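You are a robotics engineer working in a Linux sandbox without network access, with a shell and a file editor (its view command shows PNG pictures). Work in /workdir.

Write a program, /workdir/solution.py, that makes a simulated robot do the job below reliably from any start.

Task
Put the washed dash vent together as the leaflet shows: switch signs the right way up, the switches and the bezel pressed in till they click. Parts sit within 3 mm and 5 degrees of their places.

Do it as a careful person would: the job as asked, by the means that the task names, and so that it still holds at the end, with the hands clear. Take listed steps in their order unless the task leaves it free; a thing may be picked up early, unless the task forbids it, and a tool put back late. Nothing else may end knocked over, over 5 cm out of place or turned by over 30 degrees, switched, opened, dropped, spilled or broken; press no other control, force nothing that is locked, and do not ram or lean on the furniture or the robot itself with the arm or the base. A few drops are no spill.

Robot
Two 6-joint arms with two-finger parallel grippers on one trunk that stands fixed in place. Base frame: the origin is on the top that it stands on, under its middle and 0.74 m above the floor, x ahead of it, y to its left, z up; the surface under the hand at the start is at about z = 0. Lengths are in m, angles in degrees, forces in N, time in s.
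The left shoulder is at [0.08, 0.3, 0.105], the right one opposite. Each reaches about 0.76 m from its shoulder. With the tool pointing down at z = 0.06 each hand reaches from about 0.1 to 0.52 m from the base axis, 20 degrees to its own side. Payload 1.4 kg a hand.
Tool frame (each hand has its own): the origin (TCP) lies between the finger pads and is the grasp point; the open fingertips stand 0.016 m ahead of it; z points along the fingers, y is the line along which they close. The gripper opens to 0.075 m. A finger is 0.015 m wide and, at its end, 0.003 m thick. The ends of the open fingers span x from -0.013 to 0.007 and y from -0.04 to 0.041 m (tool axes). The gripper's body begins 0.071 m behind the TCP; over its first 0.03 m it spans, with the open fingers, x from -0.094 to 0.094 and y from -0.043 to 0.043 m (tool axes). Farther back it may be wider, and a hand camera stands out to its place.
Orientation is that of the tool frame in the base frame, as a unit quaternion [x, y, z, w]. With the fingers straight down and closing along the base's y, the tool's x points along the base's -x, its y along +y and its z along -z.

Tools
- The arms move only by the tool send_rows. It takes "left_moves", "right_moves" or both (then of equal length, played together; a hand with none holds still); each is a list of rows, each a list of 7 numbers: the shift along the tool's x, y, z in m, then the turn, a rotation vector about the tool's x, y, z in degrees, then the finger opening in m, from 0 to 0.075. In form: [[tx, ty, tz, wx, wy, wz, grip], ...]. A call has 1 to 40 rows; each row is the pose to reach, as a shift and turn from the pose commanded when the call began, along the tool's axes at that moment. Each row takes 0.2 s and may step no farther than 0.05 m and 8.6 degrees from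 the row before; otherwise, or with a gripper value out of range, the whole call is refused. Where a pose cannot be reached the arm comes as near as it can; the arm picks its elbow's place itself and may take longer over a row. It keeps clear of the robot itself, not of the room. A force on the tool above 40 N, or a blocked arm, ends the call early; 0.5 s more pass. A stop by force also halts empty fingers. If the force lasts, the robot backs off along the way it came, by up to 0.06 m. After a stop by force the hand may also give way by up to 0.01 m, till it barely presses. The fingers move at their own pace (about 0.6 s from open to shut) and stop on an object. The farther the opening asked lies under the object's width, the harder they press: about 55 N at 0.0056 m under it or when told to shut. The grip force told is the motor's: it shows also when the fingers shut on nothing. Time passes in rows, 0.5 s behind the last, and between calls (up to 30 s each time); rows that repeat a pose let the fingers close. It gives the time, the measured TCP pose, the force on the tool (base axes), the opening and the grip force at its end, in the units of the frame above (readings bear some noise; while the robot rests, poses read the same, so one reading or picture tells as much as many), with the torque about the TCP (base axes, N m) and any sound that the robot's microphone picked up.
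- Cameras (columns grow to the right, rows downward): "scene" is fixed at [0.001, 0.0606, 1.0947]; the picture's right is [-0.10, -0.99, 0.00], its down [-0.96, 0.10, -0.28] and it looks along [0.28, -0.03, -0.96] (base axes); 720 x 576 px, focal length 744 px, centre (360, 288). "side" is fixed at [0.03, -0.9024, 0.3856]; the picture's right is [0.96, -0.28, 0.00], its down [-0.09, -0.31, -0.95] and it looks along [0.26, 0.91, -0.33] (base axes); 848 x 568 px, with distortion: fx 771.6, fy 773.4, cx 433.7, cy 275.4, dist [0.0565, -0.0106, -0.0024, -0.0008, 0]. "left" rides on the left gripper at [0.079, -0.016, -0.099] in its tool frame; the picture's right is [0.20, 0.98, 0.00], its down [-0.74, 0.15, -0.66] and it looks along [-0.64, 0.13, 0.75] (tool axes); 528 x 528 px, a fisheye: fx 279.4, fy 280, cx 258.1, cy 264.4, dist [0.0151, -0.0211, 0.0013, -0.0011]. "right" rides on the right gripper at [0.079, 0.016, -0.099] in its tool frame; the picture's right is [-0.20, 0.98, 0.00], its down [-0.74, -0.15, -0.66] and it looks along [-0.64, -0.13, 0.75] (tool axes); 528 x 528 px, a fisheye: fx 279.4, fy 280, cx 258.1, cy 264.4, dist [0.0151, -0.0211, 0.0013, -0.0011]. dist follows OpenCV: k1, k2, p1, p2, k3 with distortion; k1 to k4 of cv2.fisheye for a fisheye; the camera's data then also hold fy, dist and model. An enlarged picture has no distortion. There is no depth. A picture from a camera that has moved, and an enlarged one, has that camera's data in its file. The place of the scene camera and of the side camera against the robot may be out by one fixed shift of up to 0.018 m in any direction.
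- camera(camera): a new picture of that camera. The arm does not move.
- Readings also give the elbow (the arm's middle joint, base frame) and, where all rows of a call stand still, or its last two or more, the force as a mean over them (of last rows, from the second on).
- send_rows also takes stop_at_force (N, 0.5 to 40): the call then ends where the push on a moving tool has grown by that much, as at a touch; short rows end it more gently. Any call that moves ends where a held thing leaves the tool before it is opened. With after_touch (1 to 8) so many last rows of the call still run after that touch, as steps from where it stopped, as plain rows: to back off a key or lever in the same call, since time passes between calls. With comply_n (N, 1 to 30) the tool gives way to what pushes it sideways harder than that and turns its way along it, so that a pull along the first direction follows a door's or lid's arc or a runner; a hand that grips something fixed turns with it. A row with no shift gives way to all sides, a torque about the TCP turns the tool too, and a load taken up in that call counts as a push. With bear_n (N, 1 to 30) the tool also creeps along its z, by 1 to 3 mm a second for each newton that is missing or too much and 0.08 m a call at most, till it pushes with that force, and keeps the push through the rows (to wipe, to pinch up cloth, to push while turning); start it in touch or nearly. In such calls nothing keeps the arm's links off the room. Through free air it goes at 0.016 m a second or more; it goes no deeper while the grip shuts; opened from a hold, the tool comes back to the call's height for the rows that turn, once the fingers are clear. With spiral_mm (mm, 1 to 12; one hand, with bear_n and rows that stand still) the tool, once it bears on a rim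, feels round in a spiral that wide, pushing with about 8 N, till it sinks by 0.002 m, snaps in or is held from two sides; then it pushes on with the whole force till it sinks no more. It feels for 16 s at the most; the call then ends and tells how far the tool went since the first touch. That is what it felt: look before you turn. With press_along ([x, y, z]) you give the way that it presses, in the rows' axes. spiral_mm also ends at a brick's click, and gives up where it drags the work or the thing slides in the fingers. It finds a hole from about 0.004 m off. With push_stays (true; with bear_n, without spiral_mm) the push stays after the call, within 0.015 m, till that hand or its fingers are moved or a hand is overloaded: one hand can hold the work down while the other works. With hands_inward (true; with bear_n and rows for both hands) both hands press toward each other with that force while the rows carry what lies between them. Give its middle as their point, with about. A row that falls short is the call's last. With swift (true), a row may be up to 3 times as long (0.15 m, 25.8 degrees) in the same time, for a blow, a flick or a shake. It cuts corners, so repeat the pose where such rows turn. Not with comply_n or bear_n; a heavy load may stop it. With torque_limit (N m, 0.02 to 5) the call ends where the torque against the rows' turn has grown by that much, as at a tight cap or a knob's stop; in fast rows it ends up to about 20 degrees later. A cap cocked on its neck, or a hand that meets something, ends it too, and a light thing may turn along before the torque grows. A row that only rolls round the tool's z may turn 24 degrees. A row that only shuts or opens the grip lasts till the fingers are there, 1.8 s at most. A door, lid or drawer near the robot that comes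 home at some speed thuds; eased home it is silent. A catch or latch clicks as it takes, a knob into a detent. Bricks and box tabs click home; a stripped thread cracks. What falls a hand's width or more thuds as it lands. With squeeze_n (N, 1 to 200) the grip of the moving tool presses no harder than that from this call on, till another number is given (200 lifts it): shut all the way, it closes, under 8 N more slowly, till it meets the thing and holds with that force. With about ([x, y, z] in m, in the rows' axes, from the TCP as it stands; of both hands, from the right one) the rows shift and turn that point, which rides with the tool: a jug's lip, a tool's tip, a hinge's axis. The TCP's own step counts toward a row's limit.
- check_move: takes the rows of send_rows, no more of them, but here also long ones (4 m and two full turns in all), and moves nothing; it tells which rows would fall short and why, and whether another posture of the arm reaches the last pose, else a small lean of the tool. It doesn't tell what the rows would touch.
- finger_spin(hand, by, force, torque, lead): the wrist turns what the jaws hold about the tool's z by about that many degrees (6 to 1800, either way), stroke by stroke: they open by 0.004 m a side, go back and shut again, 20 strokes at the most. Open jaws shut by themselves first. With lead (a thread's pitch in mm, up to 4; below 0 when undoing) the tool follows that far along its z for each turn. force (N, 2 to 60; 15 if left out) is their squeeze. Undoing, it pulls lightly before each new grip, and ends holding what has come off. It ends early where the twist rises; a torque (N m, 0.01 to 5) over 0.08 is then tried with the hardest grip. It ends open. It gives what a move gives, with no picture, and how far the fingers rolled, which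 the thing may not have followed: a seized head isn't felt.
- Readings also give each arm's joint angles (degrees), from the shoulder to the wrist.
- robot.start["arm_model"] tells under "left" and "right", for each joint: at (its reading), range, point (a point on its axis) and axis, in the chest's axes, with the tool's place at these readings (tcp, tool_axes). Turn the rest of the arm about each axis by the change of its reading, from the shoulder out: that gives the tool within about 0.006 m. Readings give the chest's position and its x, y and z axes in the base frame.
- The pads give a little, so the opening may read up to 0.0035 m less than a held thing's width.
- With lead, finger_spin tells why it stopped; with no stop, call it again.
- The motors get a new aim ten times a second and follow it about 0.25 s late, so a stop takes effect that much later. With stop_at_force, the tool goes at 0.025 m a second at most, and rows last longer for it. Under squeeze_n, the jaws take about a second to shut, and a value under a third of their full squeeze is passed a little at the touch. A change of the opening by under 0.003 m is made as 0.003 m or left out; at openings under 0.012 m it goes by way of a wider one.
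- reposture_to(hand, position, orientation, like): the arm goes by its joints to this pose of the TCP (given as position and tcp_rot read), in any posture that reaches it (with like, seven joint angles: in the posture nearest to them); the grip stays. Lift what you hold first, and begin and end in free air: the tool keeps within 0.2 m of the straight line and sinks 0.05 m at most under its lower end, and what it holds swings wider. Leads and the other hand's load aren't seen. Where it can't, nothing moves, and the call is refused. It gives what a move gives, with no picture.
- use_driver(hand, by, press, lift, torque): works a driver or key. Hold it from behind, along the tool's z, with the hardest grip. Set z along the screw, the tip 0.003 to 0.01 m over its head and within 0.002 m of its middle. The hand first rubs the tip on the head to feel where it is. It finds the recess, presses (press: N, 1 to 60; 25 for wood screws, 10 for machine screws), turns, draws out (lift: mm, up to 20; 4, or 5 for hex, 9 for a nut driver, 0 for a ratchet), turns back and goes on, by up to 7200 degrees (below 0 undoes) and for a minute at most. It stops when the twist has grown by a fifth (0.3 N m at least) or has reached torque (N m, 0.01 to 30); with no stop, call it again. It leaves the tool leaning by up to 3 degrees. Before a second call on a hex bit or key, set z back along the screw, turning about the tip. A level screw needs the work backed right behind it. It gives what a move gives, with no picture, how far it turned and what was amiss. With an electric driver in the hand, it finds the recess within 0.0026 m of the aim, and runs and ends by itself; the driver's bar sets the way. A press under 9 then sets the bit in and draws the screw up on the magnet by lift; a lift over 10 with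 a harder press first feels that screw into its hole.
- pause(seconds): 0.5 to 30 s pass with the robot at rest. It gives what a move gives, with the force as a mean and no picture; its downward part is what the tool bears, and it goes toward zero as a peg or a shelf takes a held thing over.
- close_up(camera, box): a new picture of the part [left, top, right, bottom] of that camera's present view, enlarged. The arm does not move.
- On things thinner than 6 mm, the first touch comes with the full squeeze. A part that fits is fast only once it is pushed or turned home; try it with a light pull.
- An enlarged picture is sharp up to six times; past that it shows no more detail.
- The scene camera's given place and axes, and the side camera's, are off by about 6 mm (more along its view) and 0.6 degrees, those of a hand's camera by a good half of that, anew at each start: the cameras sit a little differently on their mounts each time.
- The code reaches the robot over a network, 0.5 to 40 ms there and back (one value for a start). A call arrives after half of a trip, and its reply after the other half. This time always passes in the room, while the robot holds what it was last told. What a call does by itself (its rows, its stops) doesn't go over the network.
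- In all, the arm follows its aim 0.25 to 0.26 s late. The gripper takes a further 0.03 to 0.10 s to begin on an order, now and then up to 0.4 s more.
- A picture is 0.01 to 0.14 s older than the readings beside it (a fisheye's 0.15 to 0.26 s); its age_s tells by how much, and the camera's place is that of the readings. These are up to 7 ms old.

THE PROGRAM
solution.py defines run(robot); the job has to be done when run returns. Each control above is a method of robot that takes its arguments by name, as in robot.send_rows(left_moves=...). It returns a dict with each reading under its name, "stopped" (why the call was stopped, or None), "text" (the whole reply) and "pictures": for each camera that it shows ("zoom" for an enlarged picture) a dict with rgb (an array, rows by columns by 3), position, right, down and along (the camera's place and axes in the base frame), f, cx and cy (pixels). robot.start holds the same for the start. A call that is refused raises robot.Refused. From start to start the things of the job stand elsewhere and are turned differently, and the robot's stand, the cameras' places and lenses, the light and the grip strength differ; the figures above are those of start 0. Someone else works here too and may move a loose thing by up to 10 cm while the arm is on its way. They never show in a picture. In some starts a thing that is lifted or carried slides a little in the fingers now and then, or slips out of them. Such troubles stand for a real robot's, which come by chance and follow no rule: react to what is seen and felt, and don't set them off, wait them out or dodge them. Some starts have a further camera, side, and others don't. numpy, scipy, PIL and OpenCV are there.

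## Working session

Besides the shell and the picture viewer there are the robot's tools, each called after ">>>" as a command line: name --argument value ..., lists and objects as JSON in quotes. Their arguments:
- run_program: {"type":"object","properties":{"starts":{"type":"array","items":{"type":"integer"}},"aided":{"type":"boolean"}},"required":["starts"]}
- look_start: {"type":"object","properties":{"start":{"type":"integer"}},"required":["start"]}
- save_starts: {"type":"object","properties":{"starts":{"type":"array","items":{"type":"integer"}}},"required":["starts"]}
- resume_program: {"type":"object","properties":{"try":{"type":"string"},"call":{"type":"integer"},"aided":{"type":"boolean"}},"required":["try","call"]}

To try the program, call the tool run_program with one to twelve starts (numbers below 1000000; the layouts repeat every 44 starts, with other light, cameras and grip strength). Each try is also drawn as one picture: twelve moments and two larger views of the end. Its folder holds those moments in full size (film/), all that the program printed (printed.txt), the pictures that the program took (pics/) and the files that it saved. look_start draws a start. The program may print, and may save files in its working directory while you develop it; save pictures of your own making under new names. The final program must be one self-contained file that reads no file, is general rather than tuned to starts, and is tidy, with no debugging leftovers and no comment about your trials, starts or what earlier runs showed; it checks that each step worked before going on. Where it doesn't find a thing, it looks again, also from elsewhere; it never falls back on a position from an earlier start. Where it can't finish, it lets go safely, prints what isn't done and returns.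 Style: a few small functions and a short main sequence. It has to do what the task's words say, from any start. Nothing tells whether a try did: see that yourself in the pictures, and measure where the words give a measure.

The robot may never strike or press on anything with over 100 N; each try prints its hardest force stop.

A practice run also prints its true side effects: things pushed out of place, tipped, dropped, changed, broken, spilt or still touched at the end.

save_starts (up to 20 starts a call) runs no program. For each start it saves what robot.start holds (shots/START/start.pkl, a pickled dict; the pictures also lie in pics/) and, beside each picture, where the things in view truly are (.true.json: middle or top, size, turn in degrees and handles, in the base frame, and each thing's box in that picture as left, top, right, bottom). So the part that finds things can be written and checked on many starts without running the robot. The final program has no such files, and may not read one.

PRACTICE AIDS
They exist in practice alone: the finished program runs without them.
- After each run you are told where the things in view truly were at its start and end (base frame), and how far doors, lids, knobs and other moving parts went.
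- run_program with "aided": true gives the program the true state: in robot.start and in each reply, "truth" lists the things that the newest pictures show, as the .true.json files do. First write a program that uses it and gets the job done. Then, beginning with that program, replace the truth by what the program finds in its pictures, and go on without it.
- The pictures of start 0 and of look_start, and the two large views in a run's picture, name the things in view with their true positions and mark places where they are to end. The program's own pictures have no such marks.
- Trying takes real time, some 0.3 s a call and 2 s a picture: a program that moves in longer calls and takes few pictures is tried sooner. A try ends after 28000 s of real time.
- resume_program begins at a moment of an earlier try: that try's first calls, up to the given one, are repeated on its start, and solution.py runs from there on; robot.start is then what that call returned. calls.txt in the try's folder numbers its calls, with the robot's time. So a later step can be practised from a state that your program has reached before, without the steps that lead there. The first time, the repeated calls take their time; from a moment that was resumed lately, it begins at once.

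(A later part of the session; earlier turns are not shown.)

>>> run_program --starts '[84,162,158,86,87,78,79,80,81,82,83,85]'

```text
start 84: the program ran to its end; ended at 1415 s after 7631 calls; force stops 0; side effects: none; picture: runs/060_start84/film.png
truly, at the start (base frame, m): short vane middle [0.24, -0.245, 0.016], turned -90.0 degrees; short vane middle [0.272, -0.245, 0.016], turned -90.0 degrees; short vane middle [0.304, -0.245, 0.016], turned -90.0 degrees; short vane middle [0.336, -0.245, 0.016], turned -90.0 degrees; long vane middle [0.25, 0.305, 0.017], turned -90.0 degrees; long vane middle [0.282, 0.305, 0.017], turned -90.0 degrees; long vane middle [0.346, 0.305, 0.017], turned -90.0 degrees; long vane middle [0.41, 0.305, 0.017], turned -90.0 degrees; slider vane middle [0.207, 0.223, 0.006], turned 163.0 degrees; slider vane middle [0.49, 0.261, 0.004], turned 172.0 degrees; vent thumbwheel middle [0.142, -0.153, 0.015], turned -70.0 degrees; vent thumbwheel middle [0.252, -0.15, 0.015], turned -60.0 degrees; hazard switch middle [0.489, -0.105, 0.014], turned -96.0 degrees; demister switch middle [0.573, -0.215, 0.014], turned -157.0 degrees; lock switch middle [0.522, -0.041, 0.014], turned -56.0 degrees; vent bezel middle [0.39, 0.065, 0.009], turned 85.0 degrees
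truly, at the end (base frame, m): short vane middle [0.27, -0.018, 0.031], turned -180.0 degrees; short vane middle [0.27, 0.078, 0.031], turned -180.0 degrees; short vane middle [0.27, 0.116, 0.031], turned 180.0 degrees; short vane middle [0.27, -0.056, 0.031], turned -180.0 degrees; long vane middle [0.247, 0.096, 0.06], turned -90.0 degrees; long vane middle [0.293, 0.097, 0.06], turned -90.0 degrees; long vane middle [0.293, -0.037, 0.06], turned -90.0 degrees; long vane middle [0.247, -0.038, 0.06], turned 90.0 degrees; slider vane middle [0.27, -0.037, 0.063], turned 90.0 degrees; slider vane middle [0.27, 0.097, 0.063], turned 90.0 degrees; vent thumbwheel middle [0.27, -0.101, 0.062], turned -90.0 degrees; vent thumbwheel middle [0.27, 0.161, 0.062], turned 91.0 degrees; hazard switch middle [0.297, 0.03, 0.066], turned -90.0 degrees; demister switch middle [0.27, 0.03, 0.066], turned -90.0 degrees; lock switch middle [0.243, 0.03, 0.066], turned -90.0 degrees; vent bezel middle [0.27, 0.03, 0.066], turned 90.0 degrees
setback: the left hand has no room at the slider vane
setback: the slider vane is not where it was
setback: the slider vane is not where it was
the vent is put together

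start 162: the program ran to its end; ended at 1324 s after 7336 calls; force stops 0; side effects: none; picture: runs/060_start162/film.png
truly, at the start (base frame, m): short vane middle [0.24, -0.245, 0.016], turned -90.0 degrees; short vane middle [0.272, -0.245, 0.016], turned -90.0 degrees; short vane middle [0.304, -0.245, 0.016], turned -90.0 degrees; short vane middle [0.336, -0.245, 0.016], turned -90.0 degrees; long vane middle [0.25, 0.305, 0.017], turned -90.0 degrees; long vane middle [0.282, 0.305, 0.017], turned -90.0 degrees; long vane middle [0.346, 0.305, 0.017], turned -90.0 degrees; long vane middle [0.41, 0.305, 0.017], turned -90.0 degrees; slider vane middle [0.207, 0.214, 0.007], turned 12.0 degrees; slider vane middle [0.206, 0.419, 0.004], turned -17.0 degrees; vent thumbwheel middle [0.19, -0.355, 0.015], turned -102.0 degrees; vent thumbwheel middle [0.139, -0.153, 0.015], turned 80.0 degrees; hazard switch middle [0.536, -0.207, 0.014], turned -117.0 degrees; demister switch middle [0.585, -0.192, 0.014], turned -118.0 degrees; lock switch middle [0.392, -0.132, 0.014], turned 77.0 degrees; vent bezel middle [0.411, 0.068, 0.009], turned -91.0 degrees
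truly, at the end (base frame, m): short vane middle [0.27, 0.116, 0.031], turned -180.0 degrees; short vane middle [0.27, -0.018, 0.031], turned -180.0 degrees; short vane middle [0.269, -0.056, 0.031], turned -180.0 degrees; short vane middle [0.27, 0.078, 0.031], turned -180.0 degrees; long vane middle [0.293, -0.038, 0.06], turned -90.0 degrees; long vane middle [0.247, -0.037, 0.06], turned -90.0 degrees; long vane middle [0.293, 0.097, 0.06], turned 90.0 degrees; long vane middle [0.247, 0.096, 0.06], turned 90.0 degrees; slider vane middle [0.27, -0.037, 0.063], turned 90.0 degrees; slider vane middle [0.27, 0.097, 0.063], turned 90.0 degrees; vent thumbwheel middle [0.27, -0.101, 0.062], turned -90.0 degrees; vent thumbwheel middle [0.27, 0.161, 0.062], turned 90.0 degrees; hazard switch middle [0.297, 0.03, 0.066], turned -90.0 degrees; demister switch middle [0.27, 0.03, 0.066], turned -90.0 degrees; lock switch middle [0.243, 0.03, 0.066], turned -90.0 degrees; vent bezel middle [0.27, 0.03, 0.066], turned -90.0 degrees
setback: the hazard switch is not where it was
the vent is put together

start 158: the program ran to its end; ended at 1554 s after 9547 calls; force stops 1, the hardest at 40 N; side effects: none; picture: runs/060_start158/film.png
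truly, at the start (base frame, m): short vane middle [0.24, -0.245, 0.016], turned -90.0 degrees; short vane middle [0.272, -0.245, 0.016], turned -90.0 degrees; short vane middle [0.304, -0.245, 0.016], turned -90.0 degrees; short vane middle [0.336, -0.245, 0.016], turned -90.0 degrees; long vane middle [0.25, 0.305, 0.017], turned -90.0 degrees; long vane middle [0.282, 0.305, 0.017], turned -90.0 degrees; long vane middle [0.346, 0.305, 0.017], turned -90.0 degrees; long vane middle [0.41, 0.305, 0.017], turned -90.0 degrees; slider vane middle [0.046, 0.148, 0.004], turned 50.0 degrees; slider vane middle [0.489, 0.302, 0.004], turned -86.0 degrees; vent thumbwheel middle [0.449, -0.344, 0.015], turned -115.0 degrees; vent thumbwheel middle [0.088, -0.118, 0.015], turned -177.0 degrees; hazard switch middle [0.597, -0.154, 0.014], turned -2.0 degrees; demister switch middle [0.394, -0.372, 0.014], turned 92.0 degrees; lock switch middle [0.435, -0.193, 0.016], turned -90.0 degrees; vent bezel middle [0.434, 0.044, 0.009], turned -81.0 degrees
truly, at the end (base frame, m): short vane middle [0.27, -0.056, 0.031], turned 180.0 degrees; short vane middle [0.269, 0.116, 0.031], turned 180.0 degrees; short vane middle [0.27, -0.018, 0.031], turned 0.0 degrees; short vane middle [0.27, 0.078, 0.031], turned 180.0 degrees; long vane middle [0.293, 0.098, 0.06], turned 90.0 degrees; long vane middle [0.247, -0.037, 0.06], turned 90.0 degrees; long vane middle [0.246, 0.096, 0.06], turned -90.0 degrees; long vane middle [0.293, -0.036, 0.06], turned 90.0 degrees; slider vane middle [0.27, -0.036, 0.063], turned 90.0 degrees; slider vane middle [0.27, 0.098, 0.063], turned 90.0 degrees; vent thumbwheel middle [0.27, -0.101, 0.062], turned -90.0 degrees; vent thumbwheel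 middle [0.27, 0.161, 0.062], turned 90.0 degrees; hazard switch middle [0.297, 0.03, 0.066], turned -90.0 degrees; demister switch middle [0.27, 0.03, 0.066], turned -90.0 degrees; lock switch middle [0.243, 0.03, 0.066], turned -90.0 degrees; vent bezel middle [0.27, 0.03, 0.066], turned -90.0 degrees
solution.py:129: RuntimeWarning: invalid value encountered in cast
  return np.round((points - self.low) * 4).astype(np.int32)
setback: the left hand has no room at the slider vane
setback: the left hand missed the slider vane
setback: the slider vane is not where it was
setback: the slider vane is not where it was
setback: the hazard switch is not where it was
setback: the hazard switch is not where it was
the vent is put together

start 86: the program ran to its end; ended at 1335 s after 5963 calls; force stops 0; side effects: none; picture: runs/060_start86/film.png
truly, at the start (base frame, m): short vane middle [0.24, -0.145, 0.016], turned -90.0 degrees; short vane middle [0.272, -0.145, 0.016], turned -90.0 degrees; short vane middle [0.304, -0.145, 0.016], turned -90.0 degrees; short vane middle [0.336, -0.145, 0.016], turned -90.0 degrees; long vane middle [0.25, 0.405, 0.017], turned -90.0 degrees; long vane middle [0.282, 0.405, 0.017], turned -90.0 degrees; long vane middle [0.346, 0.405, 0.017], turned -90.0 degrees; long vane middle [0.41, 0.405, 0.017], turned -90.0 degrees; slider vane middle [0.491, 0.402, 0.004], turned 89.0 degrees; slider vane middle [0.217, 0.325, 0.004], turned 6.0 degrees; vent thumbwheel middle [0.531, -0.11, 0.015], turned 133.0 degrees; vent thumbwheel middle [0.474, -0.271, 0.015], turned 137.0 degrees; hazard switch middle [0.542, -0.206, 0.014], turned -27.0 degrees; demister switch middle [0.584, -0.262, 0.014], turned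 166.0 degrees; lock switch middle [0.435, -0.093, 0.016], turned -90.0 degrees; vent bezel middle [0.442, 0.117, 0.009], turned 74.0 degrees
truly, at the end (base frame, m): short vane middle [0.27, 0.044, 0.031], turned -180.0 degrees; short vane middle [0.27, 0.082, 0.031], turned 0.0 degrees; short vane middle [0.27, 0.216, 0.031], turned 0.0 degrees; short vane middle [0.27, 0.178, 0.031], turned 0.0 degrees; long vane middle [0.293, 0.063, 0.06], turned 90.0 degrees; long vane middle [0.247, 0.062, 0.06], turned 90.0 degrees; long vane middle [0.247, 0.197, 0.06], turned 90.0 degrees; long vane middle [0.293, 0.198, 0.06], turned 90.0 degrees; slider vane middle [0.27, 0.198, 0.063], turned -90.0 degrees; slider vane middle [0.27, 0.063, 0.063], turned 90.0 degrees; vent thumbwheel middle [0.27, 0.261, 0.062], turned -89.0 degrees; vent thumbwheel middle [0.27, -0.001, 0.062], turned 90.0 degrees; hazard switch middle [0.297, 0.13, 0.066], turned -90.0 degrees; demister switch middle [0.27, 0.13, 0.066], turned -90.0 degrees; lock switch middle [0.243, 0.13, 0.066], turned -90.0 degrees; vent bezel middle [0.27, 0.13, 0.066], turned 90.0 degrees
setback: the left hand missed the slider vane
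setback: the left hand has no room at the slider vane
the vent is put together

start 87: the program ran to its end; ended at 1544 s after 8245 calls; force stops 0; side effects: none; picture: runs/060_start87/film.png
truly, at the start (base frame, m): short vane middle [0.19, -0.095, 0.016], turned -90.0 degrees; short vane middle [0.222, -0.095, 0.016], turned -90.0 degrees; short vane middle [0.254, -0.095, 0.016], turned -90.0 degrees; short vane middle [0.286, -0.095, 0.016], turned -90.0 degrees; long vane middle [0.2, 0.455, 0.017], turned -90.0 degrees; long vane middle [0.232, 0.455, 0.017], turned -90.0 degrees; long vane middle [0.296, 0.455, 0.017], turned -90.0 degrees; long vane middle [0.36, 0.455, 0.017], turned -90.0 degrees; slider vane middle [0.454, 0.438, 0.004], turned 87.0 degrees; slider vane middle [0.328, 0.455, 0.02], turned -90.0 degrees; vent thumbwheel middle [-0.006, 0.115, 0.015], turned -83.0 degrees; vent thumbwheel middle [0.046, 0.104, 0.015], turned 176.0 degrees; hazard switch middle [0.344, -0.221, 0.014], turned 10.0 degrees; demister switch middle [0.35, -0.281, 0.014], turned -150.0 degrees; lock switch middle [0.385, -0.043, 0.016], turned -90.0 degrees; vent bezel middle [0.376, 0.18, 0.009], turned -89.0 degrees
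truly, at the end (base frame, m): short vane middle [0.22, 0.228, 0.031], turned 0.0 degrees; short vane middle [0.22, 0.266, 0.031], turned 0.0 degrees; short vane middle [0.219, 0.132, 0.031], turned 0.0 degrees; short vane middle [0.219, 0.094, 0.031], turned 0.0 degrees; long vane middle [0.197, 0.114, 0.06], turned 90.0 degrees; long vane middle [0.197, 0.246, 0.06], turned 90.0 degrees; long vane middle [0.243, 0.114, 0.06], turned 90.0 degrees; long vane middle [0.243, 0.246, 0.06], turned 90.0 degrees; slider vane middle [0.22, 0.113, 0.063], turned 90.0 degrees; slider vane middle [0.22, 0.247, 0.063], turned 90.0 degrees; vent thumbwheel middle [0.22, 0.312, 0.062], turned -89.0 degrees; vent thumbwheel middle [0.22, 0.049, 0.062], turned -90.0 degrees; hazard switch middle [0.247, 0.18, 0.066], turned -90.0 degrees; demister switch middle [0.22, 0.18, 0.066], turned -90.0 degrees; lock switch middle [0.193, 0.18, 0.066], turned -90.0 degrees; vent bezel middle [0.22, 0.18, 0.066], turned -90.0 degrees
setback: the left hand doesn't get to the slider vane
setback: the left camera doesn't make out the housing and the racks
setback: the demister switch is not where it was
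the vent is put together

start 78: the program ran to its end; ended at 1094 s after 6369 calls; force stops 0; side effects: none; picture: runs/060_start78/film.png
truly, at the start (base frame, m): short vane middle [0.24, -0.345, 0.016], turned -90.0 degrees; short vane middle [0.272, -0.345, 0.016], turned -90.0 degrees; short vane middle [0.304, -0.345, 0.016], turned -90.0 degrees; short vane middle [0.336, -0.345, 0.016], turned -90.0 degrees; long vane middle [0.25, 0.205, 0.017], turned -90.0 degrees; long vane middle [0.282, 0.205, 0.017], turned -90.0 degrees; long vane middle [0.346, 0.205, 0.017], turned -90.0 degrees; long vane middle [0.41, 0.205, 0.017], turned -90.0 degrees; slider vane middle [0.371, 0.332, 0.004], turned -44.0 degrees; slider vane middle [0.12, 0.003, 0.004], turned -168.0 degrees; vent thumbwheel middle [0.154, -0.092, 0.015], turned 122.0 degrees; vent thumbwheel middle [0.117, -0.14, 0.015], turned -165.0 degrees; hazard switch middle [0.435, -0.345, 0.016], turned -90.0 degrees; demister switch middle [0.551, -0.379, 0.014], turned -151.0 degrees; lock switch middle [0.53, -0.267, 0.014], turned -115.0 degrees; vent bezel middle [0.439, -0.053, 0.009], turned 80.0 degrees
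truly, at the end (base frame, m): short vane middle [0.269, -0.156, 0.031], turned 0.0 degrees; short vane middle [0.27, 0.016, 0.031], turned 0.0 degrees; short vane middle [0.27, -0.022, 0.031], turned 0.0 degrees; short vane middle [0.27, -0.118, 0.031], turned -180.0 degrees; long vane middle [0.247, -0.136, 0.06], turned -90.0 degrees; long vane middle [0.293, -0.136, 0.06], turned -90.0 degrees; long vane middle [0.247, -0.003, 0.06], turned -90.0 degrees; long vane middle [0.293, -0.002, 0.06], turned -90.0 degrees; slider vane middle [0.27, -0.003, 0.063], turned 90.0 degrees; slider vane middle [0.27, -0.137, 0.063], turned 90.0 degrees; vent thumbwheel middle [0.27, -0.201, 0.062], turned 90.0 degrees; vent thumbwheel middle [0.27, 0.061, 0.062], turned 91.0 degrees; hazard switch middle [0.297, -0.07, 0.066], turned -90.0 degrees; demister switch middle [0.27, -0.07, 0.066], turned -90.0 degrees; lock switch middle [0.243, -0.07, 0.066], turned -90.0 degrees; vent bezel middle [0.27, -0.07, 0.066], turned 90.0 degrees
the vent is put together

start 79: the program ran to its end; ended at 1189 s after 5898 calls; force stops 0; side effects: none; picture: runs/060_start79/film.png
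truly, at the start (base frame, m): short vane middle [0.24, -0.245, 0.016], turned -90.0 degrees; short vane middle [0.272, -0.245, 0.016], turned -90.0 degrees; short vane middle [0.304, -0.245, 0.016], turned -90.0 degrees; short vane middle [0.336, -0.245, 0.016], turned -90.0 degrees; long vane middle [0.25, 0.305, 0.017], turned -90.0 degrees; long vane middle [0.282, 0.305, 0.017], turned -90.0 degrees; long vane middle [0.346, 0.305, 0.017], turned -90.0 degrees; long vane middle [0.41, 0.305, 0.017], turned -90.0 degrees; slider vane middle [0.489, 0.262, 0.004], turned -38.0 degrees; slider vane middle [0.305, 0.391, 0.004], turned 15.0 degrees; vent thumbwheel middle [0.352, -0.035, 0.015], turned 34.0 degrees; vent thumbwheel middle [0.515, -0.172, 0.015], turned -39.0 degrees; hazard switch middle [0.442, -0.335, 0.014], turned -175.0 degrees; demister switch middle [0.391, -0.397, 0.014], turned 115.0 degrees; lock switch middle [0.435, -0.193, 0.016], turned -90.0 degrees; vent bezel middle [0.42, 0.03, 0.009], turned -90.0 degrees
truly, at the end (base frame, m): short vane middle [0.271, 0.078, 0.031], turned -180.0 degrees; short vane middle [0.27, 0.116, 0.031], turned -180.0 degrees; short vane middle [0.27, -0.018, 0.031], turned 0.0 degrees; short vane middle [0.269, -0.056, 0.031], turned 0.0 degrees; long vane middle [0.293, -0.036, 0.06], turned -90.0 degrees; long vane middle [0.247, -0.038, 0.06], turned -90.0 degrees; long vane middle [0.293, 0.097, 0.06], turned -90.0 degrees; long vane middle [0.247, 0.097, 0.06], turned 90.0 degrees; slider vane middle [0.27, 0.097, 0.063], turned 90.0 degrees; slider vane middle [0.27, -0.037, 0.063], turned 90.0 degrees; vent thumbwheel middle [0.27, 0.162, 0.062], turned 90.0 degrees; vent thumbwheel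 middle [0.27, -0.101, 0.062], turned -90.0 degrees; hazard switch middle [0.297, 0.03, 0.066], turned -90.0 degrees; demister switch middle [0.27, 0.03, 0.066], turned -90.0 degrees; lock switch middle [0.243, 0.03, 0.066], turned -90.0 degrees; vent bezel middle [0.27, 0.03, 0.066], turned -90.0 degrees
the vent is put together

start 80: the program ran to its end; ended at 1208 s after 5405 calls; force stops 0; side effects: none; picture: runs/060_start80/film.png
truly, at the start (base frame, m): short vane middle [0.24, -0.395, 0.016], turned -90.0 degrees; short vane middle [0.272, -0.395, 0.016], turned -90.0 degrees; short vane middle [0.304, -0.395, 0.016], turned -90.0 degrees; short vane middle [0.336, -0.395, 0.016], turned -90.0 degrees; long vane middle [0.25, 0.155, 0.017], turned -90.0 degrees; long vane middle [0.282, 0.155, 0.017], turned -90.0 degrees; long vane middle [0.346, 0.155, 0.017], turned -90.0 degrees; long vane middle [0.41, 0.155, 0.017], turned -90.0 degrees; slider vane middle [0.179, 0.185, 0.004], turned 130.0 degrees; slider vane middle [0.506, -0.041, 0.004], turned 92.0 degrees; vent thumbwheel middle [0.517, -0.201, 0.015], turned 173.0 degrees; vent thumbwheel middle [0.627, -0.447, 0.015], turned -77.0 degrees; hazard switch middle [0.522, -0.4, 0.014], turned 76.0 degrees; demister switch middle [0.379, -0.521, 0.014], turned -152.0 degrees; lock switch middle [0.497, -0.281, 0.014], turned 84.0 degrees; vent bezel middle [0.413, -0.073, 0.009], turned -88.0 degrees
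truly, at the end (base frame, m): short vane middle [0.269, -0.206, 0.031], turned 0.0 degrees; short vane middle [0.27, -0.168, 0.031], turned 0.0 degrees; short vane middle [0.27, -0.072, 0.031], turned 0.0 degrees; short vane middle [0.27, -0.034, 0.031], turned 0.0 degrees; long vane middle [0.293, -0.187, 0.06], turned -90.0 degrees; long vane middle [0.247, -0.187, 0.06], turned -90.0 degrees; long vane middle [0.247, -0.054, 0.06], turned -90.0 degrees; long vane middle [0.293, -0.054, 0.06], turned -90.0 degrees; slider vane middle [0.27, -0.053, 0.063], turned 90.0 degrees; slider vane middle [0.27, -0.187, 0.063], turned 90.0 degrees; vent thumbwheel middle [0.27, 0.011, 0.062], turned -90.0 degrees; vent thumbwheel middle [0.27, -0.251, 0.062], turned -90.0 degrees; hazard switch middle [0.297, -0.12, 0.066], turned -90.0 degrees; demister switch middle [0.27, -0.12, 0.066], turned -90.0 degrees; lock switch middle [0.243, -0.12, 0.066], turned -90.0 degrees; vent bezel middle [0.27, -0.12, 0.066], turned -90.0 degrees
setback: the right hand missed the thumbwheel
setback: the thumbwheel is not where it was
setback: the hazard switch is not where it was
the vent is put together

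start 81: the program ran to its end; ended at 1410 s after 5085 calls; force stops 0; side effects: none; picture: runs/060_start81/film.png
truly, at the start (base frame, m): short vane middle [0.24, -0.445, 0.016], turned -90.0 degrees; short vane middle [0.272, -0.445, 0.016], turned -90.0 degrees; short vane middle [0.304, -0.445, 0.016], turned -90.0 degrees; short vane middle [0.336, -0.445, 0.016], turned -90.0 degrees; long vane middle [0.25, 0.105, 0.017], turned -90.0 degrees; long vane middle [0.282, 0.105, 0.017], turned -90.0 degrees; long vane middle [0.346, 0.105, 0.017], turned -90.0 degrees; long vane middle [0.41, 0.105, 0.017], turned -90.0 degrees; slider vane middle [0.1, 0.106, 0.004], turned -142.0 degrees; slider vane middle [0.376, 0.191, 0.004], turned -163.0 degrees; vent thumbwheel middle [0.518, -0.224, 0.015], turned -155.0 degrees; vent thumbwheel middle [0.146, -0.125, 0.015], turned 112.0 degrees; hazard switch middle [0.553, -0.452, 0.014], turned -56.0 degrees; demister switch middle [0.61, -0.462, 0.014], turned 105.0 degrees; lock switch middle [0.521, -0.298, 0.014], turned -1.0 degrees; vent bezel middle [0.419, -0.162, 0.009], turned -88.0 degrees
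truly, at the end (base frame, m): short vane middle [0.27, -0.122, 0.031], turned 0.0 degrees; short vane middle [0.27, -0.084, 0.031], turned 0.0 degrees; short vane middle [0.27, -0.256, 0.031], turned 0.0 degrees; short vane middle [0.269, -0.218, 0.031], turned 0.0 degrees; long vane middle [0.247, -0.237, 0.06], turned -90.0 degrees; long vane middle [0.293, -0.237, 0.06], turned -90.0 degrees; long vane middle [0.247, -0.104, 0.06], turned -90.0 degrees; long vane middle [0.293, -0.103, 0.06], turned -90.0 degrees; slider vane middle [0.27, -0.103, 0.063], turned 90.0 degrees; slider vane middle [0.27, -0.238, 0.063], turned 90.0 degrees; vent thumbwheel middle [0.27, -0.301, 0.062], turned 89.0 degrees; vent thumbwheel middle [0.27, -0.039, 0.062], turned 90.0 degrees; hazard switch middle [0.297, -0.17, 0.066], turned -90.0 degrees; demister switch middle [0.27, -0.17, 0.066], turned -90.0 degrees; lock switch middle [0.243, -0.17, 0.066], turned -90.0 degrees; vent bezel middle [0.27, -0.17, 0.066], turned -90.0 degrees
setback: the slider vane is not where it was
setback: the demister switch is not where it was
setback: the demister switch is not where it was
the vent is put together

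start 82: the program ran to its end; ended at 1815 s after 10477 calls; force stops 0; side effects: none; picture: runs/060_start82/film.png
truly, at the start (base frame, m): short vane middle [0.24, -0.245, 0.016], turned -90.0 degrees; short vane middle [0.272, -0.245, 0.016], turned -90.0 degrees; short vane middle [0.304, -0.245, 0.016], turned -90.0 degrees; short vane middle [0.336, -0.245, 0.016], turned -90.0 degrees; long vane middle [0.25, 0.305, 0.017], turned -90.0 degrees; long vane middle [0.282, 0.305, 0.017], turned -90.0 degrees; long vane middle [0.346, 0.305, 0.017], turned -90.0 degrees; long vane middle [0.41, 0.305, 0.017], turned -90.0 degrees; slider vane middle [0.498, 0.27, 0.004], turned -65.0 degrees; slider vane middle [0.091, 0.166, 0.004], turned 24.0 degrees; vent thumbwheel middle [0.259, -0.402, 0.015], turned -120.0 degrees; vent thumbwheel middle [0.506, -0.132, 0.015], turned 170.0 degrees; hazard switch middle [0.435, -0.245, 0.016], turned -90.0 degrees; demister switch middle [0.532, -0.366, 0.014], turned 52.0 degrees; lock switch middle [0.435, -0.193, 0.016], turned -90.0 degrees; vent bezel middle [0.414, 0.018, 0.009], turned 93.0 degrees
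truly, at the end (base frame, m): short vane middle [0.271, -0.018, 0.031], turned -180.0 degrees; short vane middle [0.27, 0.078, 0.031], turned 180.0 degrees; short vane middle [0.27, 0.116, 0.031], turned -180.0 degrees; short vane middle [0.271, -0.056, 0.031], turned 0.0 degrees; long vane middle [0.293, -0.038, 0.06], turned -90.0 degrees; long vane middle [0.247, -0.038, 0.06], turned -90.0 degrees; long vane middle [0.247, 0.097, 0.06], turned -90.0 degrees; long vane middle [0.293, 0.097, 0.06], turned 90.0 degrees; slider vane middle [0.27, 0.096, 0.063], turned 90.0 degrees; slider vane middle [0.27, -0.038, 0.063], turned 90.0 degrees; vent thumbwheel middle [0.27, 0.162, 0.062], turned 90.0 degrees; vent thumbwheel middle [0.27, -0.1, 0.062], turned 90.0 degrees; hazard switch middle [0.297, 0.03, 0.066], turned -90.0 degrees; demister switch middle [0.27, 0.03, 0.066], turned -90.0 degrees; lock switch middle [0.243, 0.03, 0.066], turned -90.0 degrees; vent bezel middle [0.27, 0.03, 0.066], turned 90.0 degrees
setback: the slider vane is not where it was
setback: the slider vane is not where it was
setback: the slider vane is not where it was
setback: the left arm fell short (None)
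setback: the right hand has no room at the slider vane
setback: the right hand has no room at the slider vane
setback: the slider vane is not where it was
setback: the slider vane is not where it was
setback: the right hand doesn't get to the thumbwheel
the vent is put together

start 83: the program ran to its end; ended at 1484 s after 6616 calls; force stops 0; side effects: none; picture: runs/060_start83/film.png
truly, at the start (base frame, m): short vane middle [0.24, -0.245, 0.016], turned -90.0 degrees; short vane middle [0.272, -0.245, 0.016], turned -90.0 degrees; short vane middle [0.304, -0.245, 0.016], turned -90.0 degrees; short vane middle [0.336, -0.245, 0.016], turned -90.0 degrees; long vane middle [0.25, 0.305, 0.017], turned -90.0 degrees; long vane middle [0.282, 0.305, 0.017], turned -90.0 degrees; long vane middle [0.346, 0.305, 0.017], turned -90.0 degrees; long vane middle [0.41, 0.305, 0.017], turned -90.0 degrees; slider vane middle [0.493, 0.381, 0.004], turned -115.0 degrees; slider vane middle [0.377, 0.007, 0.004], turned 75.0 degrees; vent thumbwheel middle [0.1, -0.075, 0.015], turned 90.0 degrees; vent thumbwheel middle [0.39, -0.379, 0.015], turned 173.0 degrees; hazard switch middle [0.501, -0.243, 0.014], turned -34.0 degrees; demister switch middle [0.564, -0.33, 0.014], turned 34.0 degrees; lock switch middle [0.487, -0.175, 0.014], turned -38.0 degrees; vent bezel middle [0.48, 0.012, 0.009], turned 89.0 degrees
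truly, at the end (base frame, m): short vane middle [0.27, -0.018, 0.031], turned -180.0 degrees; short vane middle [0.27, 0.078, 0.031], turned -180.0 degrees; short vane middle [0.27, 0.116, 0.031], turned 180.0 degrees; short vane middle [0.27, -0.056, 0.031], turned 0.0 degrees; long vane middle [0.293, 0.097, 0.06], turned 90.0 degrees; long vane middle [0.247, 0.096, 0.06], turned 90.0 degrees; long vane middle [0.247, -0.037, 0.06], turned -90.0 degrees; long vane middle [0.293, -0.037, 0.06], turned 90.0 degrees; slider vane middle [0.27, -0.037, 0.063], turned 90.0 degrees; slider vane middle [0.27, 0.097, 0.063], turned 90.0 degrees; vent thumbwheel middle [0.27, -0.101, 0.062], turned 89.0 degrees; vent thumbwheel middle [0.27, 0.161, 0.062], turned 90.0 degrees; hazard switch middle [0.297, 0.03, 0.066], turned -90.0 degrees; demister switch middle [0.27, 0.03, 0.066], turned -90.0 degrees; lock switch middle [0.243, 0.03, 0.066], turned -90.0 degrees; vent bezel middle [0.27, 0.03, 0.066], turned 90.0 degrees
setback: the right hand doesn't get to the lock switch
setback: the left arm was stopped (stopped in row 3 (left hand): the held thing left the tool; the commanded pose is now the measured one)
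the vent is put together

start 85: the program ran to its end; ended at 1104 s after 5347 calls; force stops 0; side effects: none; picture: runs/060_start85/film.png
truly, at the start (base frame, m): short vane middle [0.19, -0.445, 0.016], turned -90.0 degrees; short vane middle [0.222, -0.445, 0.016], turned -90.0 degrees; short vane middle [0.254, -0.445, 0.016], turned -90.0 degrees; short vane middle [0.286, -0.445, 0.016], turned -90.0 degrees; long vane middle [0.2, 0.105, 0.017], turned -90.0 degrees; long vane middle [0.232, 0.105, 0.017], turned -90.0 degrees; long vane middle [0.296, 0.105, 0.017], turned -90.0 degrees; long vane middle [0.36, 0.105, 0.017], turned -90.0 degrees; slider vane middle [0.298, 0.191, 0.004], turned -22.0 degrees; slider vane middle [0.413, 0.06, 0.004], turned 84.0 degrees; vent thumbwheel middle [0.129, -0.387, 0.015], turned -12.0 degrees; vent thumbwheel middle [0.547, -0.466, 0.015], turned -166.0 degrees; hazard switch middle [0.51, -0.368, 0.014], turned -51.0 degrees; demister switch middle [0.497, -0.424, 0.014], turned -118.0 degrees; lock switch middle [0.323, -0.343, 0.014], turned 42.0 degrees; vent bezel middle [0.395, -0.157, 0.009], turned 87.0 degrees
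truly, at the end (base frame, m): short vane middle [0.22, -0.256, 0.031], turned 0.0 degrees; short vane middle [0.22, -0.218, 0.031], turned 0.0 degrees; short vane middle [0.22, -0.122, 0.031], turned 0.0 degrees; short vane middle [0.22, -0.084, 0.031], turned 0.0 degrees; long vane middle [0.197, -0.237, 0.06], turned -90.0 degrees; long vane middle [0.243, -0.237, 0.06], turned -90.0 degrees; long vane middle [0.197, -0.103, 0.06], turned -90.0 degrees; long vane middle [0.243, -0.102, 0.06], turned -90.0 degrees; slider vane middle [0.22, -0.238, 0.063], turned 90.0 degrees; slider vane middle [0.22, -0.103, 0.063], turned 90.0 degrees; vent thumbwheel middle [0.22, -0.038, 0.062], turned -90.0 degrees; vent thumbwheel middle [0.22, -0.302, 0.062], turned -90.0 degrees; hazard switch middle [0.247, -0.17, 0.066], turned -90.0 degrees; demister switch middle [0.22, -0.17, 0.066], turned -90.0 degrees; lock switch middle [0.193, -0.17, 0.066], turned -90.0 degrees; vent bezel middle [0.22, -0.17, 0.066], turned 90.0 degrees
setback: the bezel is not where it was
the vent is put together
```

```bash
cd /workdir && ls runs/060_start158 && cat sm.py && cat lg.sh && grep -n -i "force\b.*stop\|stopped" runs/060_start158/calls.txt | head -20; head -c 600 runs/060_start158/calls.txt
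```

```text
calls.txt
film
film.png
pics
printed.txt
solution.py
# sm.py RUN... : summary
import sys,glob,re,pickle,numpy as np
for pat in sys.argv[1:]:
  for d in sorted(glob.glob('runs/%s*'%pat),key=lambda s:(s[:8],int(s.split('start')[1]))):
    L=open(d+'/log.txt').read().splitlines(); steps=[]; last=0; aims=0
    for l in L:
        if ' aim off' in l: aims+=1
        m=re.match(r'\s*([\d.]+) (done|FAILED) (\w+)',l)
        if m: t=float(m[1]); steps.append('%s%s%d/%d'%(m[3][:2],'!' if m[2]=='FAILED' else '',t-last,aims)); last=t; aims=0
    real=[l for l in L if ' real ' in l]
    print(d[5:],' '.join(steps),real and real[-1].split()[-1],'nowatch',sum('watcher None' in l for l in L),'straighten',sum('straighten [' in l for l in L),'astray',sum(' astray ' in l for l in L))
    for l in L:
        if 'SETBACK' in l: print('     ',re.sub(r'\s+',' ',l.split('SETBACK')[0]),re.sub(r"Setback\(|; the commanded.*?\)'\)|\(|\)|'|, \d+",'',l.split('SETBACK')[1])[:170])
#!/bin/bash
# lg.sh run_dir from to  : compact log
grep -v examine $1/log.txt | sed -e ':a;N;$!ba;s/\n *\[\(s[0-9]*\)_[a-z]*\]/ \1/g' | sed 's/  */ /g; s/\[ /[/g; s/\. / /g; s/ \]/]/g' | cut -c1-${W:-170} | awk -v a=${2:-0} -v b=${3:-99999} '{t=$1+0; if ($1 ~ /^[0-9.]+$/) last=t; if (last>=a && last<=b) print}'
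1 5.5 s send_rows
2 7.7 s send_rows
3 7.7 s close_up
4 7.9 s camera
5 11.2 s send_rows
6 11.2 s camera
7 17.9 s send_rows
8 24.6 s send_rows
9 24.6 s close_up
10 24.8 s camera
11 26.9 s send_rows
12 26.9 s camera
13 34.2 s send_rows
14 34.2 s camera
15 34.6 s close_up
16 35.3 s close_up
17 35.5 s close_up
18 36.0 s close_up
19 36.5 s close_up
20 36.6 s close_up
21 37.6 s close_up
22 38.4 s close_up
23 38.5 s close_up
24 38.9 s close_up
25 39.6 s close_up
26 40.3 s check_move
27 40.3 s check_move
28 40.3 s check_move
29 40.3 s check_move
30 40.4 s check_move
31 40.4 s check_move
32 40.4 s check
```

View /workdir/runs/060_start158/film.png

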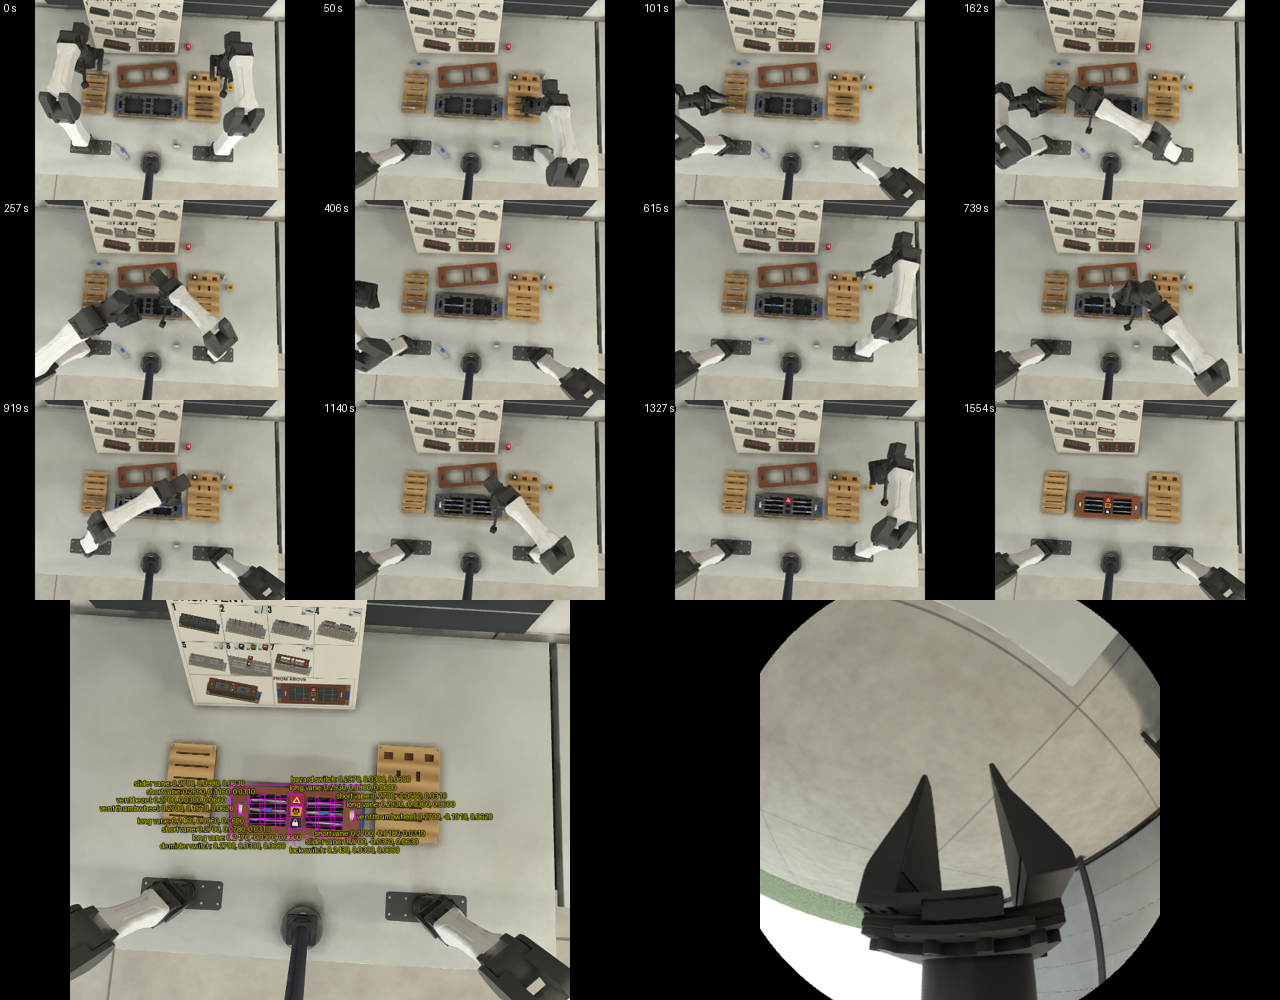

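View /workdir/runs/060_start82/film.png

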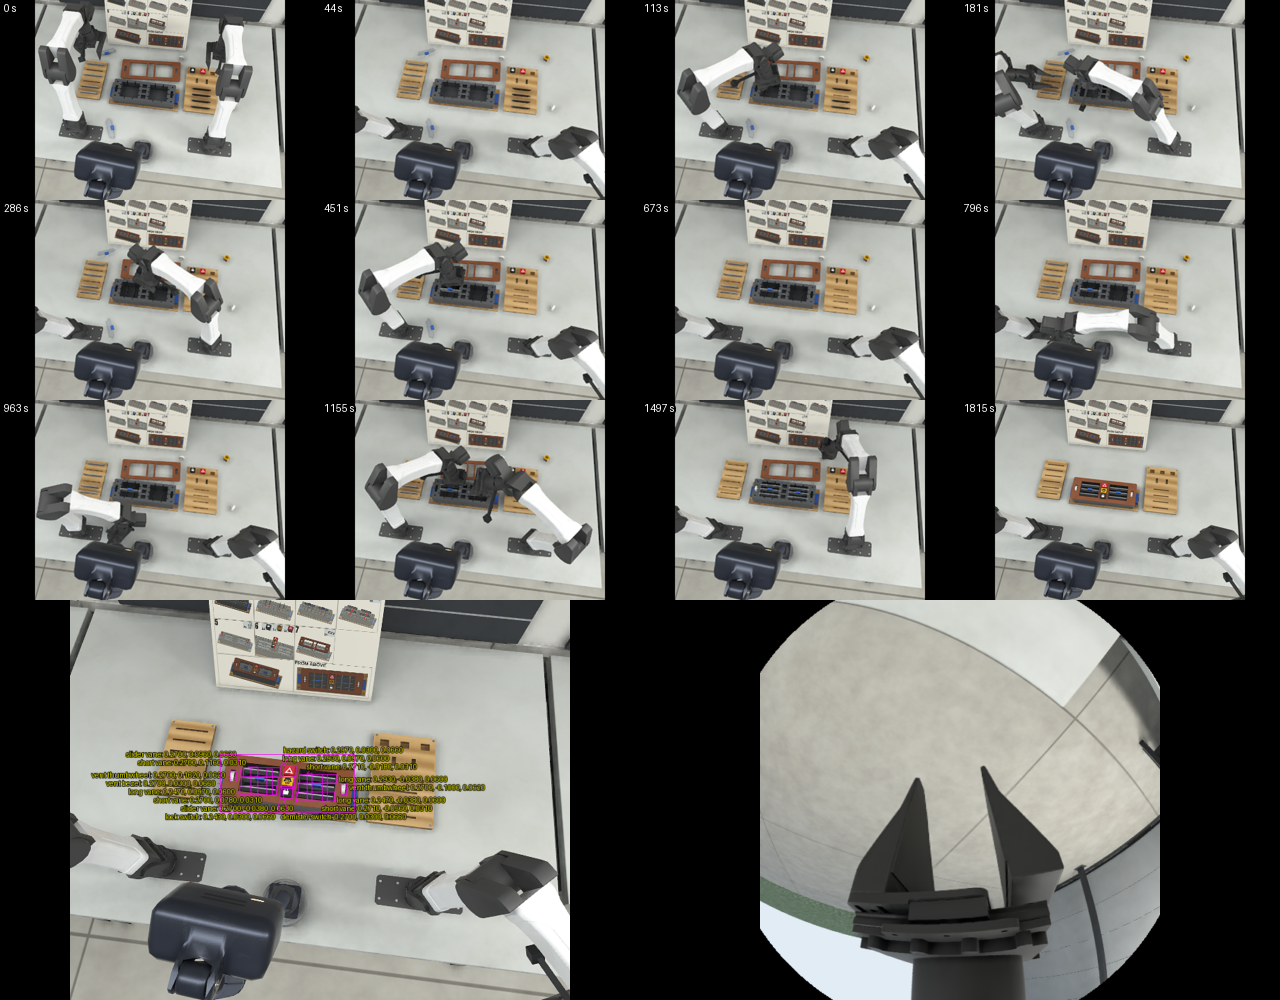

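View /workdir/runs/060_start83/film.png

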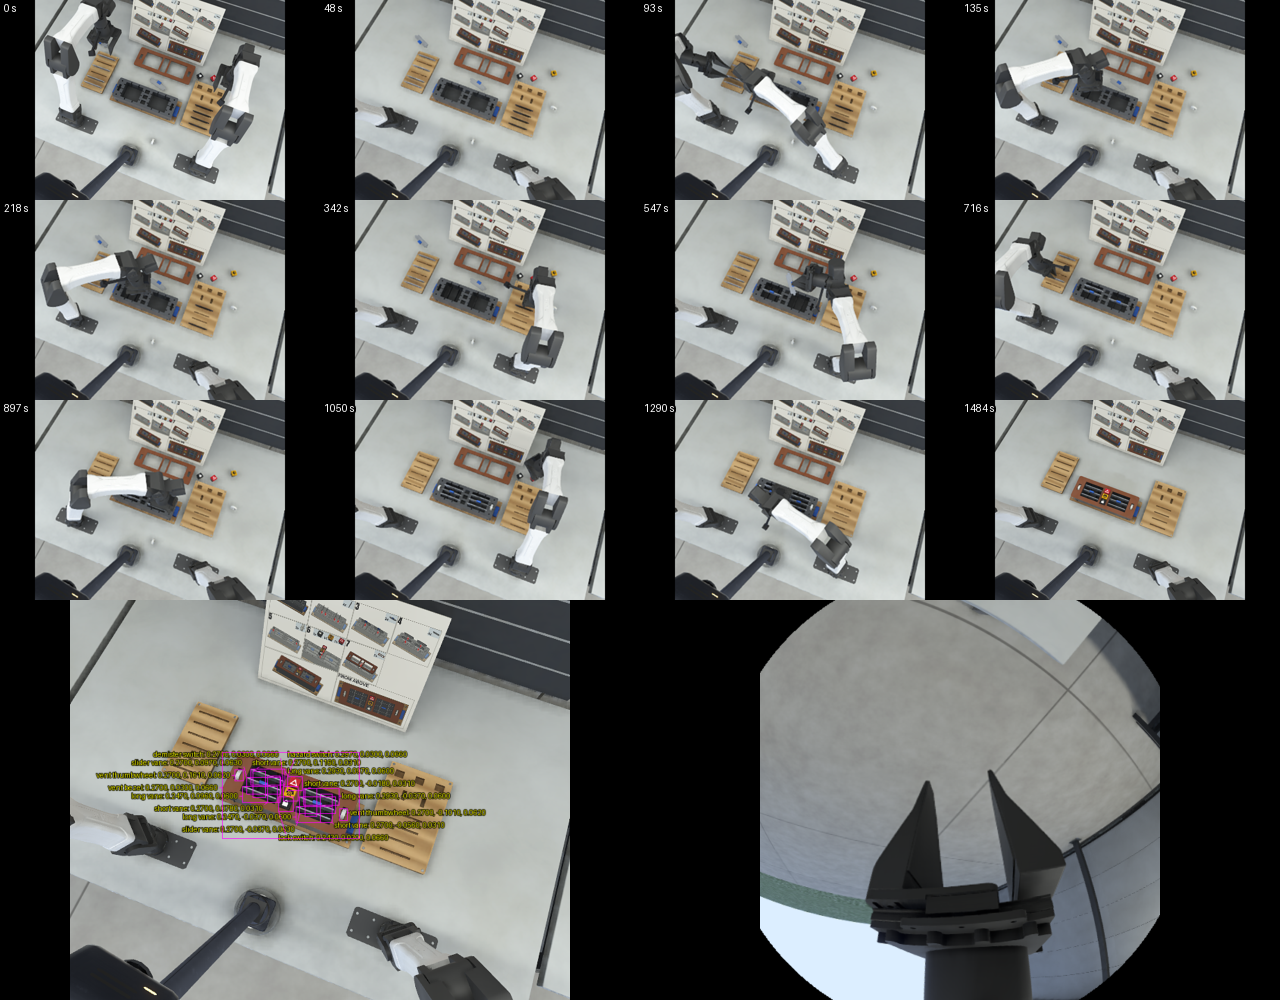

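```bash
cd /workdir && awk '{print $4}' runs/060_start158/calls.txt | sort | uniq -c; awk 'NF>4' runs/060_start158/calls.txt | head; ls runs/060_start82/pics | wc -l; ls runs/060_start82/pics | head -5; awk 'length>140 {print FILENAME": "FNR": "$0}' src/*.py; cat x_dev.py | head -80
```

```text
    116 camera
   8573 check_move
    250 close_up
    608 send_rows
830
000_left.json
000_left.png
000_right.json
000_right.png
000_scene.json
src/c_parts.py: 192: SLIDER = vane_kind("slider vane", SLIDER_VANE, ((-1.1, -0.7, -0.9), (0.1, -0.12, -0.25)), 83, [(x, 275, 29) for x in (44, 108)], 83.6, 25, 7.5,
src/f_arm.py: 189:             note("    reach", gap(goal, self.tool()), "lag", (self.aim - self.joints) / BAND, "short", (self.solve(goal) - self.joints) / BAND)
src/i_survey.py: 103:         note("   examine", kind.name, part.frame[:3, 3], "support %.2f %.2f tint %.2f count %.2f" % (fit.support, fit.least, tinted, fit.count / len(kind.shape.points)))
src/j_bench.py: 146:         note("survey", [(part.kind.name[:4], *part.frame[:3, 3].round().astype(int).tolist(), round(float(part.score), 2)) for part in self.lying() if not part.seated])
src/k_seeing.py: 26:         return not (HOUSING.solids[0].pierced(place(part.frame, part.shape.points)) or any(part.holds(other.middle()) for other in self.seated))
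src/k_seeing.py: 49:     note("  sight", part.kind.name, "%.2f %.2f" % (fit.support, fit.least), fit.count, np.r_[(fit.frame - part.frame)[:3, 3], gap(part.frame, fit.frame)[3:]], vs(part, fit.frame))
src/k_seeing.py: 50:     snap("sight", glance.picture, [(part.shape, glance.back @ fit.frame)], glance.hiding, back=glance.back, guess=part.frame, off=off, kind=part.kind.name)
src/k_seeing.py: 79:     note("  hold %.2f %.2f" % (fit.support, fit.least), fit.count, gap(np.eye(4), shift(z=-PINCH) @ found @ inv(pinched)), "op %.1f" % arm.opening, vs(arm.load, arm.eye() @ fit.frame))
src/k_seeing.py: 96:     snap("across", glance.picture, [(part.shape, glance.back @ fit.frame)], glance.hiding, back=glance.back, pinch=pinch, pinched=pinched, kind=part.kind.name)
src/k_seeing.py: 126:         snap("inspect", glance.picture, [(part.shape, glance.back @ fit.frame)], glance.hiding, back=glance.back, seat=seat, kind=part.kind.name)
import os, time, pickle, sys, traceback
np.set_printoptions(precision=1, suppress=True, linewidth=200)
_log=open('log.txt','w'); _clock=[0.0]; _t0=time.time(); _truth=[[]]; _W=[None]; _n=[0]
def note(*a): print('%6.1f'%_clock[0],*a,file=_log,flush=True)
sys.stderr=_log
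ALL=[SHORT]*4+[SLIDER]*2+[LONG]*4+[THUMBWHEEL]*2+[HAZARD_SWITCH,DEMISTER_SWITCH,LOCK_SWITCH,FRONT]
class Spy:
    def __init__(s,robot):
        s.robot,s.start,s.Refused=robot,robot.start,robot.Refused; _truth[0]=T=robot.start.get('truth',[])
        for nm,dy,ds in (('short vane',275,(-30,2,34,66)),('long vane',-275,(-20,12,76,140))):
            for t in T:
                if t['name']==nm and t['tilt']==0 and _W[0] is None:
                    c=np.array(t['centre'])*1000; xs=[c[0]-d for d in ds if abs((c[0]-d-20+25)%50-25)<1.5 and 200<c[0]-d<330]
                    if xs: _W[0]=np.array([xs[0],c[1]+dy,0])
    def __getattr__(s,name):
        def call(**k):
            r=getattr(s.robot,name)(**k); _n[0]+=1; _clock[0]=r.get('clock',_clock[0])
            if r.get('truth') and r.get('pictures'): _truth[0]=r['truth']
            if name=='send_rows':
                extra={a:b for a,b in k.items() if 'moves' not in a}
                if r['stopped'] or 'bear_n' in extra or any(w in r['text'] for w in ('click','thud','sound','heard')):
                    note('   CALL',_n[0],extra and list(extra),r['stopped'],'|',' / '.join(l[:260] for l in r['text'].splitlines() if not l.startswith(('left_','right_','chest','clock','truth')))[:500])
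            return r
        return call
def true_of(part,frame=None):
    if _W[0] is None: return None
    frame=part.frame if frame is None else frame; cs=part.shape.corners; mid=place(frame,(cs.max(0)+cs.min(0))/2)
    T=[t for t in _truth[0] if t['name'].endswith(part.kind.name) and 'centre' in t]
    if not T: return None
    t=min(T,key=lambda t:norm(np.array(t['centre'])*1000-_W[0]-mid)); c=np.array(t['centre'])*1000-_W[0]
    return dict(centre=c,err=mid-c,tilt=t['tilt'],yaw=t['yaw'],mytilt=np.degrees(np.arccos(np.clip(frame[2,2],-1,1))))
def vs(part,frame=None):
    t=true_of(part,frame)
    return '' if t is None else 'TRUE %s err %s tilt %d/%d yaw %d'%(t['centre'].round(),t['err'],t['tilt'],t['mytilt'],t['yaw'])
def _draw(pic, items, others=()):
    im=np.clip(255*(pic.rgb[:,:,::-1]/255.)**0.7,0,255).astype(np.uint8).copy()
    for k,(shape,frame) in enumerate(items):
        for u in pic.edges_of(shape,frame,others,most=250)[1]:
            cv2.circle(im,(int(round(u[0]*16)),int(round(u[1]*16))),10,[(0,255,0),(255,0,255)][k%2],-1,cv2.LINE_AA,4)
    return im
_snaps=[0]
def _name(shape):
    for k,v in globals().items():
        if v is shape: return k
def snap(name,pic,items,others=(),**keep):
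    _snaps[0]+=1; tag='s%03d_%s'%(_snaps[0],name); print('         [%s]'%tag,file=_log,flush=True)
    cv2.imwrite(tag+'.jpg',_draw(pic,items,others))
    if keep: pickle.dump(dict(keep,png=cv2.imencode('.png',pic.rgb)[1],blocked=cv2.imencode('.png',pic.blocked)[1],focal=pic.focal,centre=pic.centre,fisheye=pic.fisheye,
        items=[(_name(s),f) for s,f in items],others=[(_name(s),f) for s,f in others if _name(s)],truth=_truth[0],W=_W[0]),open(tag+'.pkl','wb'))
def _flat(o):
    if isinstance(o,(Kind,Shape)): return ('G',_name(o))
    if isinstance(o,Spy): return ('S',)
    return None
def keep(bench):
    memo={}
    def enc(o):
        if _flat(o): return _flat(o)
        if isinstance(o,list): return ('L',[enc(x) for x in o])
        if isinstance(o,tuple): return ('T',[enc(x) for x in o])
        if type(o).__name__ in ('Bench','Arm','Chain','Part','SceneCamera','Picture','Fit'):
            if id(o) in memo: return ('R',id(o))
            memo[id(o)]=1; return ('O',type(o).__name__,id(o),{k:enc(v) for k,v in o.__dict__.items() if k not in('maps','reply')})
        return ('V',o)
    pickle.dump((enc(bench),_W[0]),open('state_%d.pkl'%_n[0],'wb')); note('state',_n[0])
def restore(robot,path):
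    memo={}
    def dec(e):
        if e[0]=='G': return globals()[e[1]]
        if e[0]=='S': return robot
        if e[0]=='L': return [dec(x) for x in e[1]]
        if e[0]=='T': return tuple(dec(x) for x in e[1])
        if e[0]=='R': return memo[e[1]]
        if e[0]=='V': return e[1]
        o=memo[e[2]]=object.__new__(globals()[e[1]]); o.__dict__.update({k:dec(v) for k,v in e[3].items()}); e[1]=='Picture' and setattr(o,'maps',{}); return o
    e,_W[0]=pickle.load(open(path,'rb')); _n[0]=int(path.split('_')[-1][:-4]); b=dec(e)
    b.__dict__.setdefault('dropped',False); b.watcher=None
    return b
```

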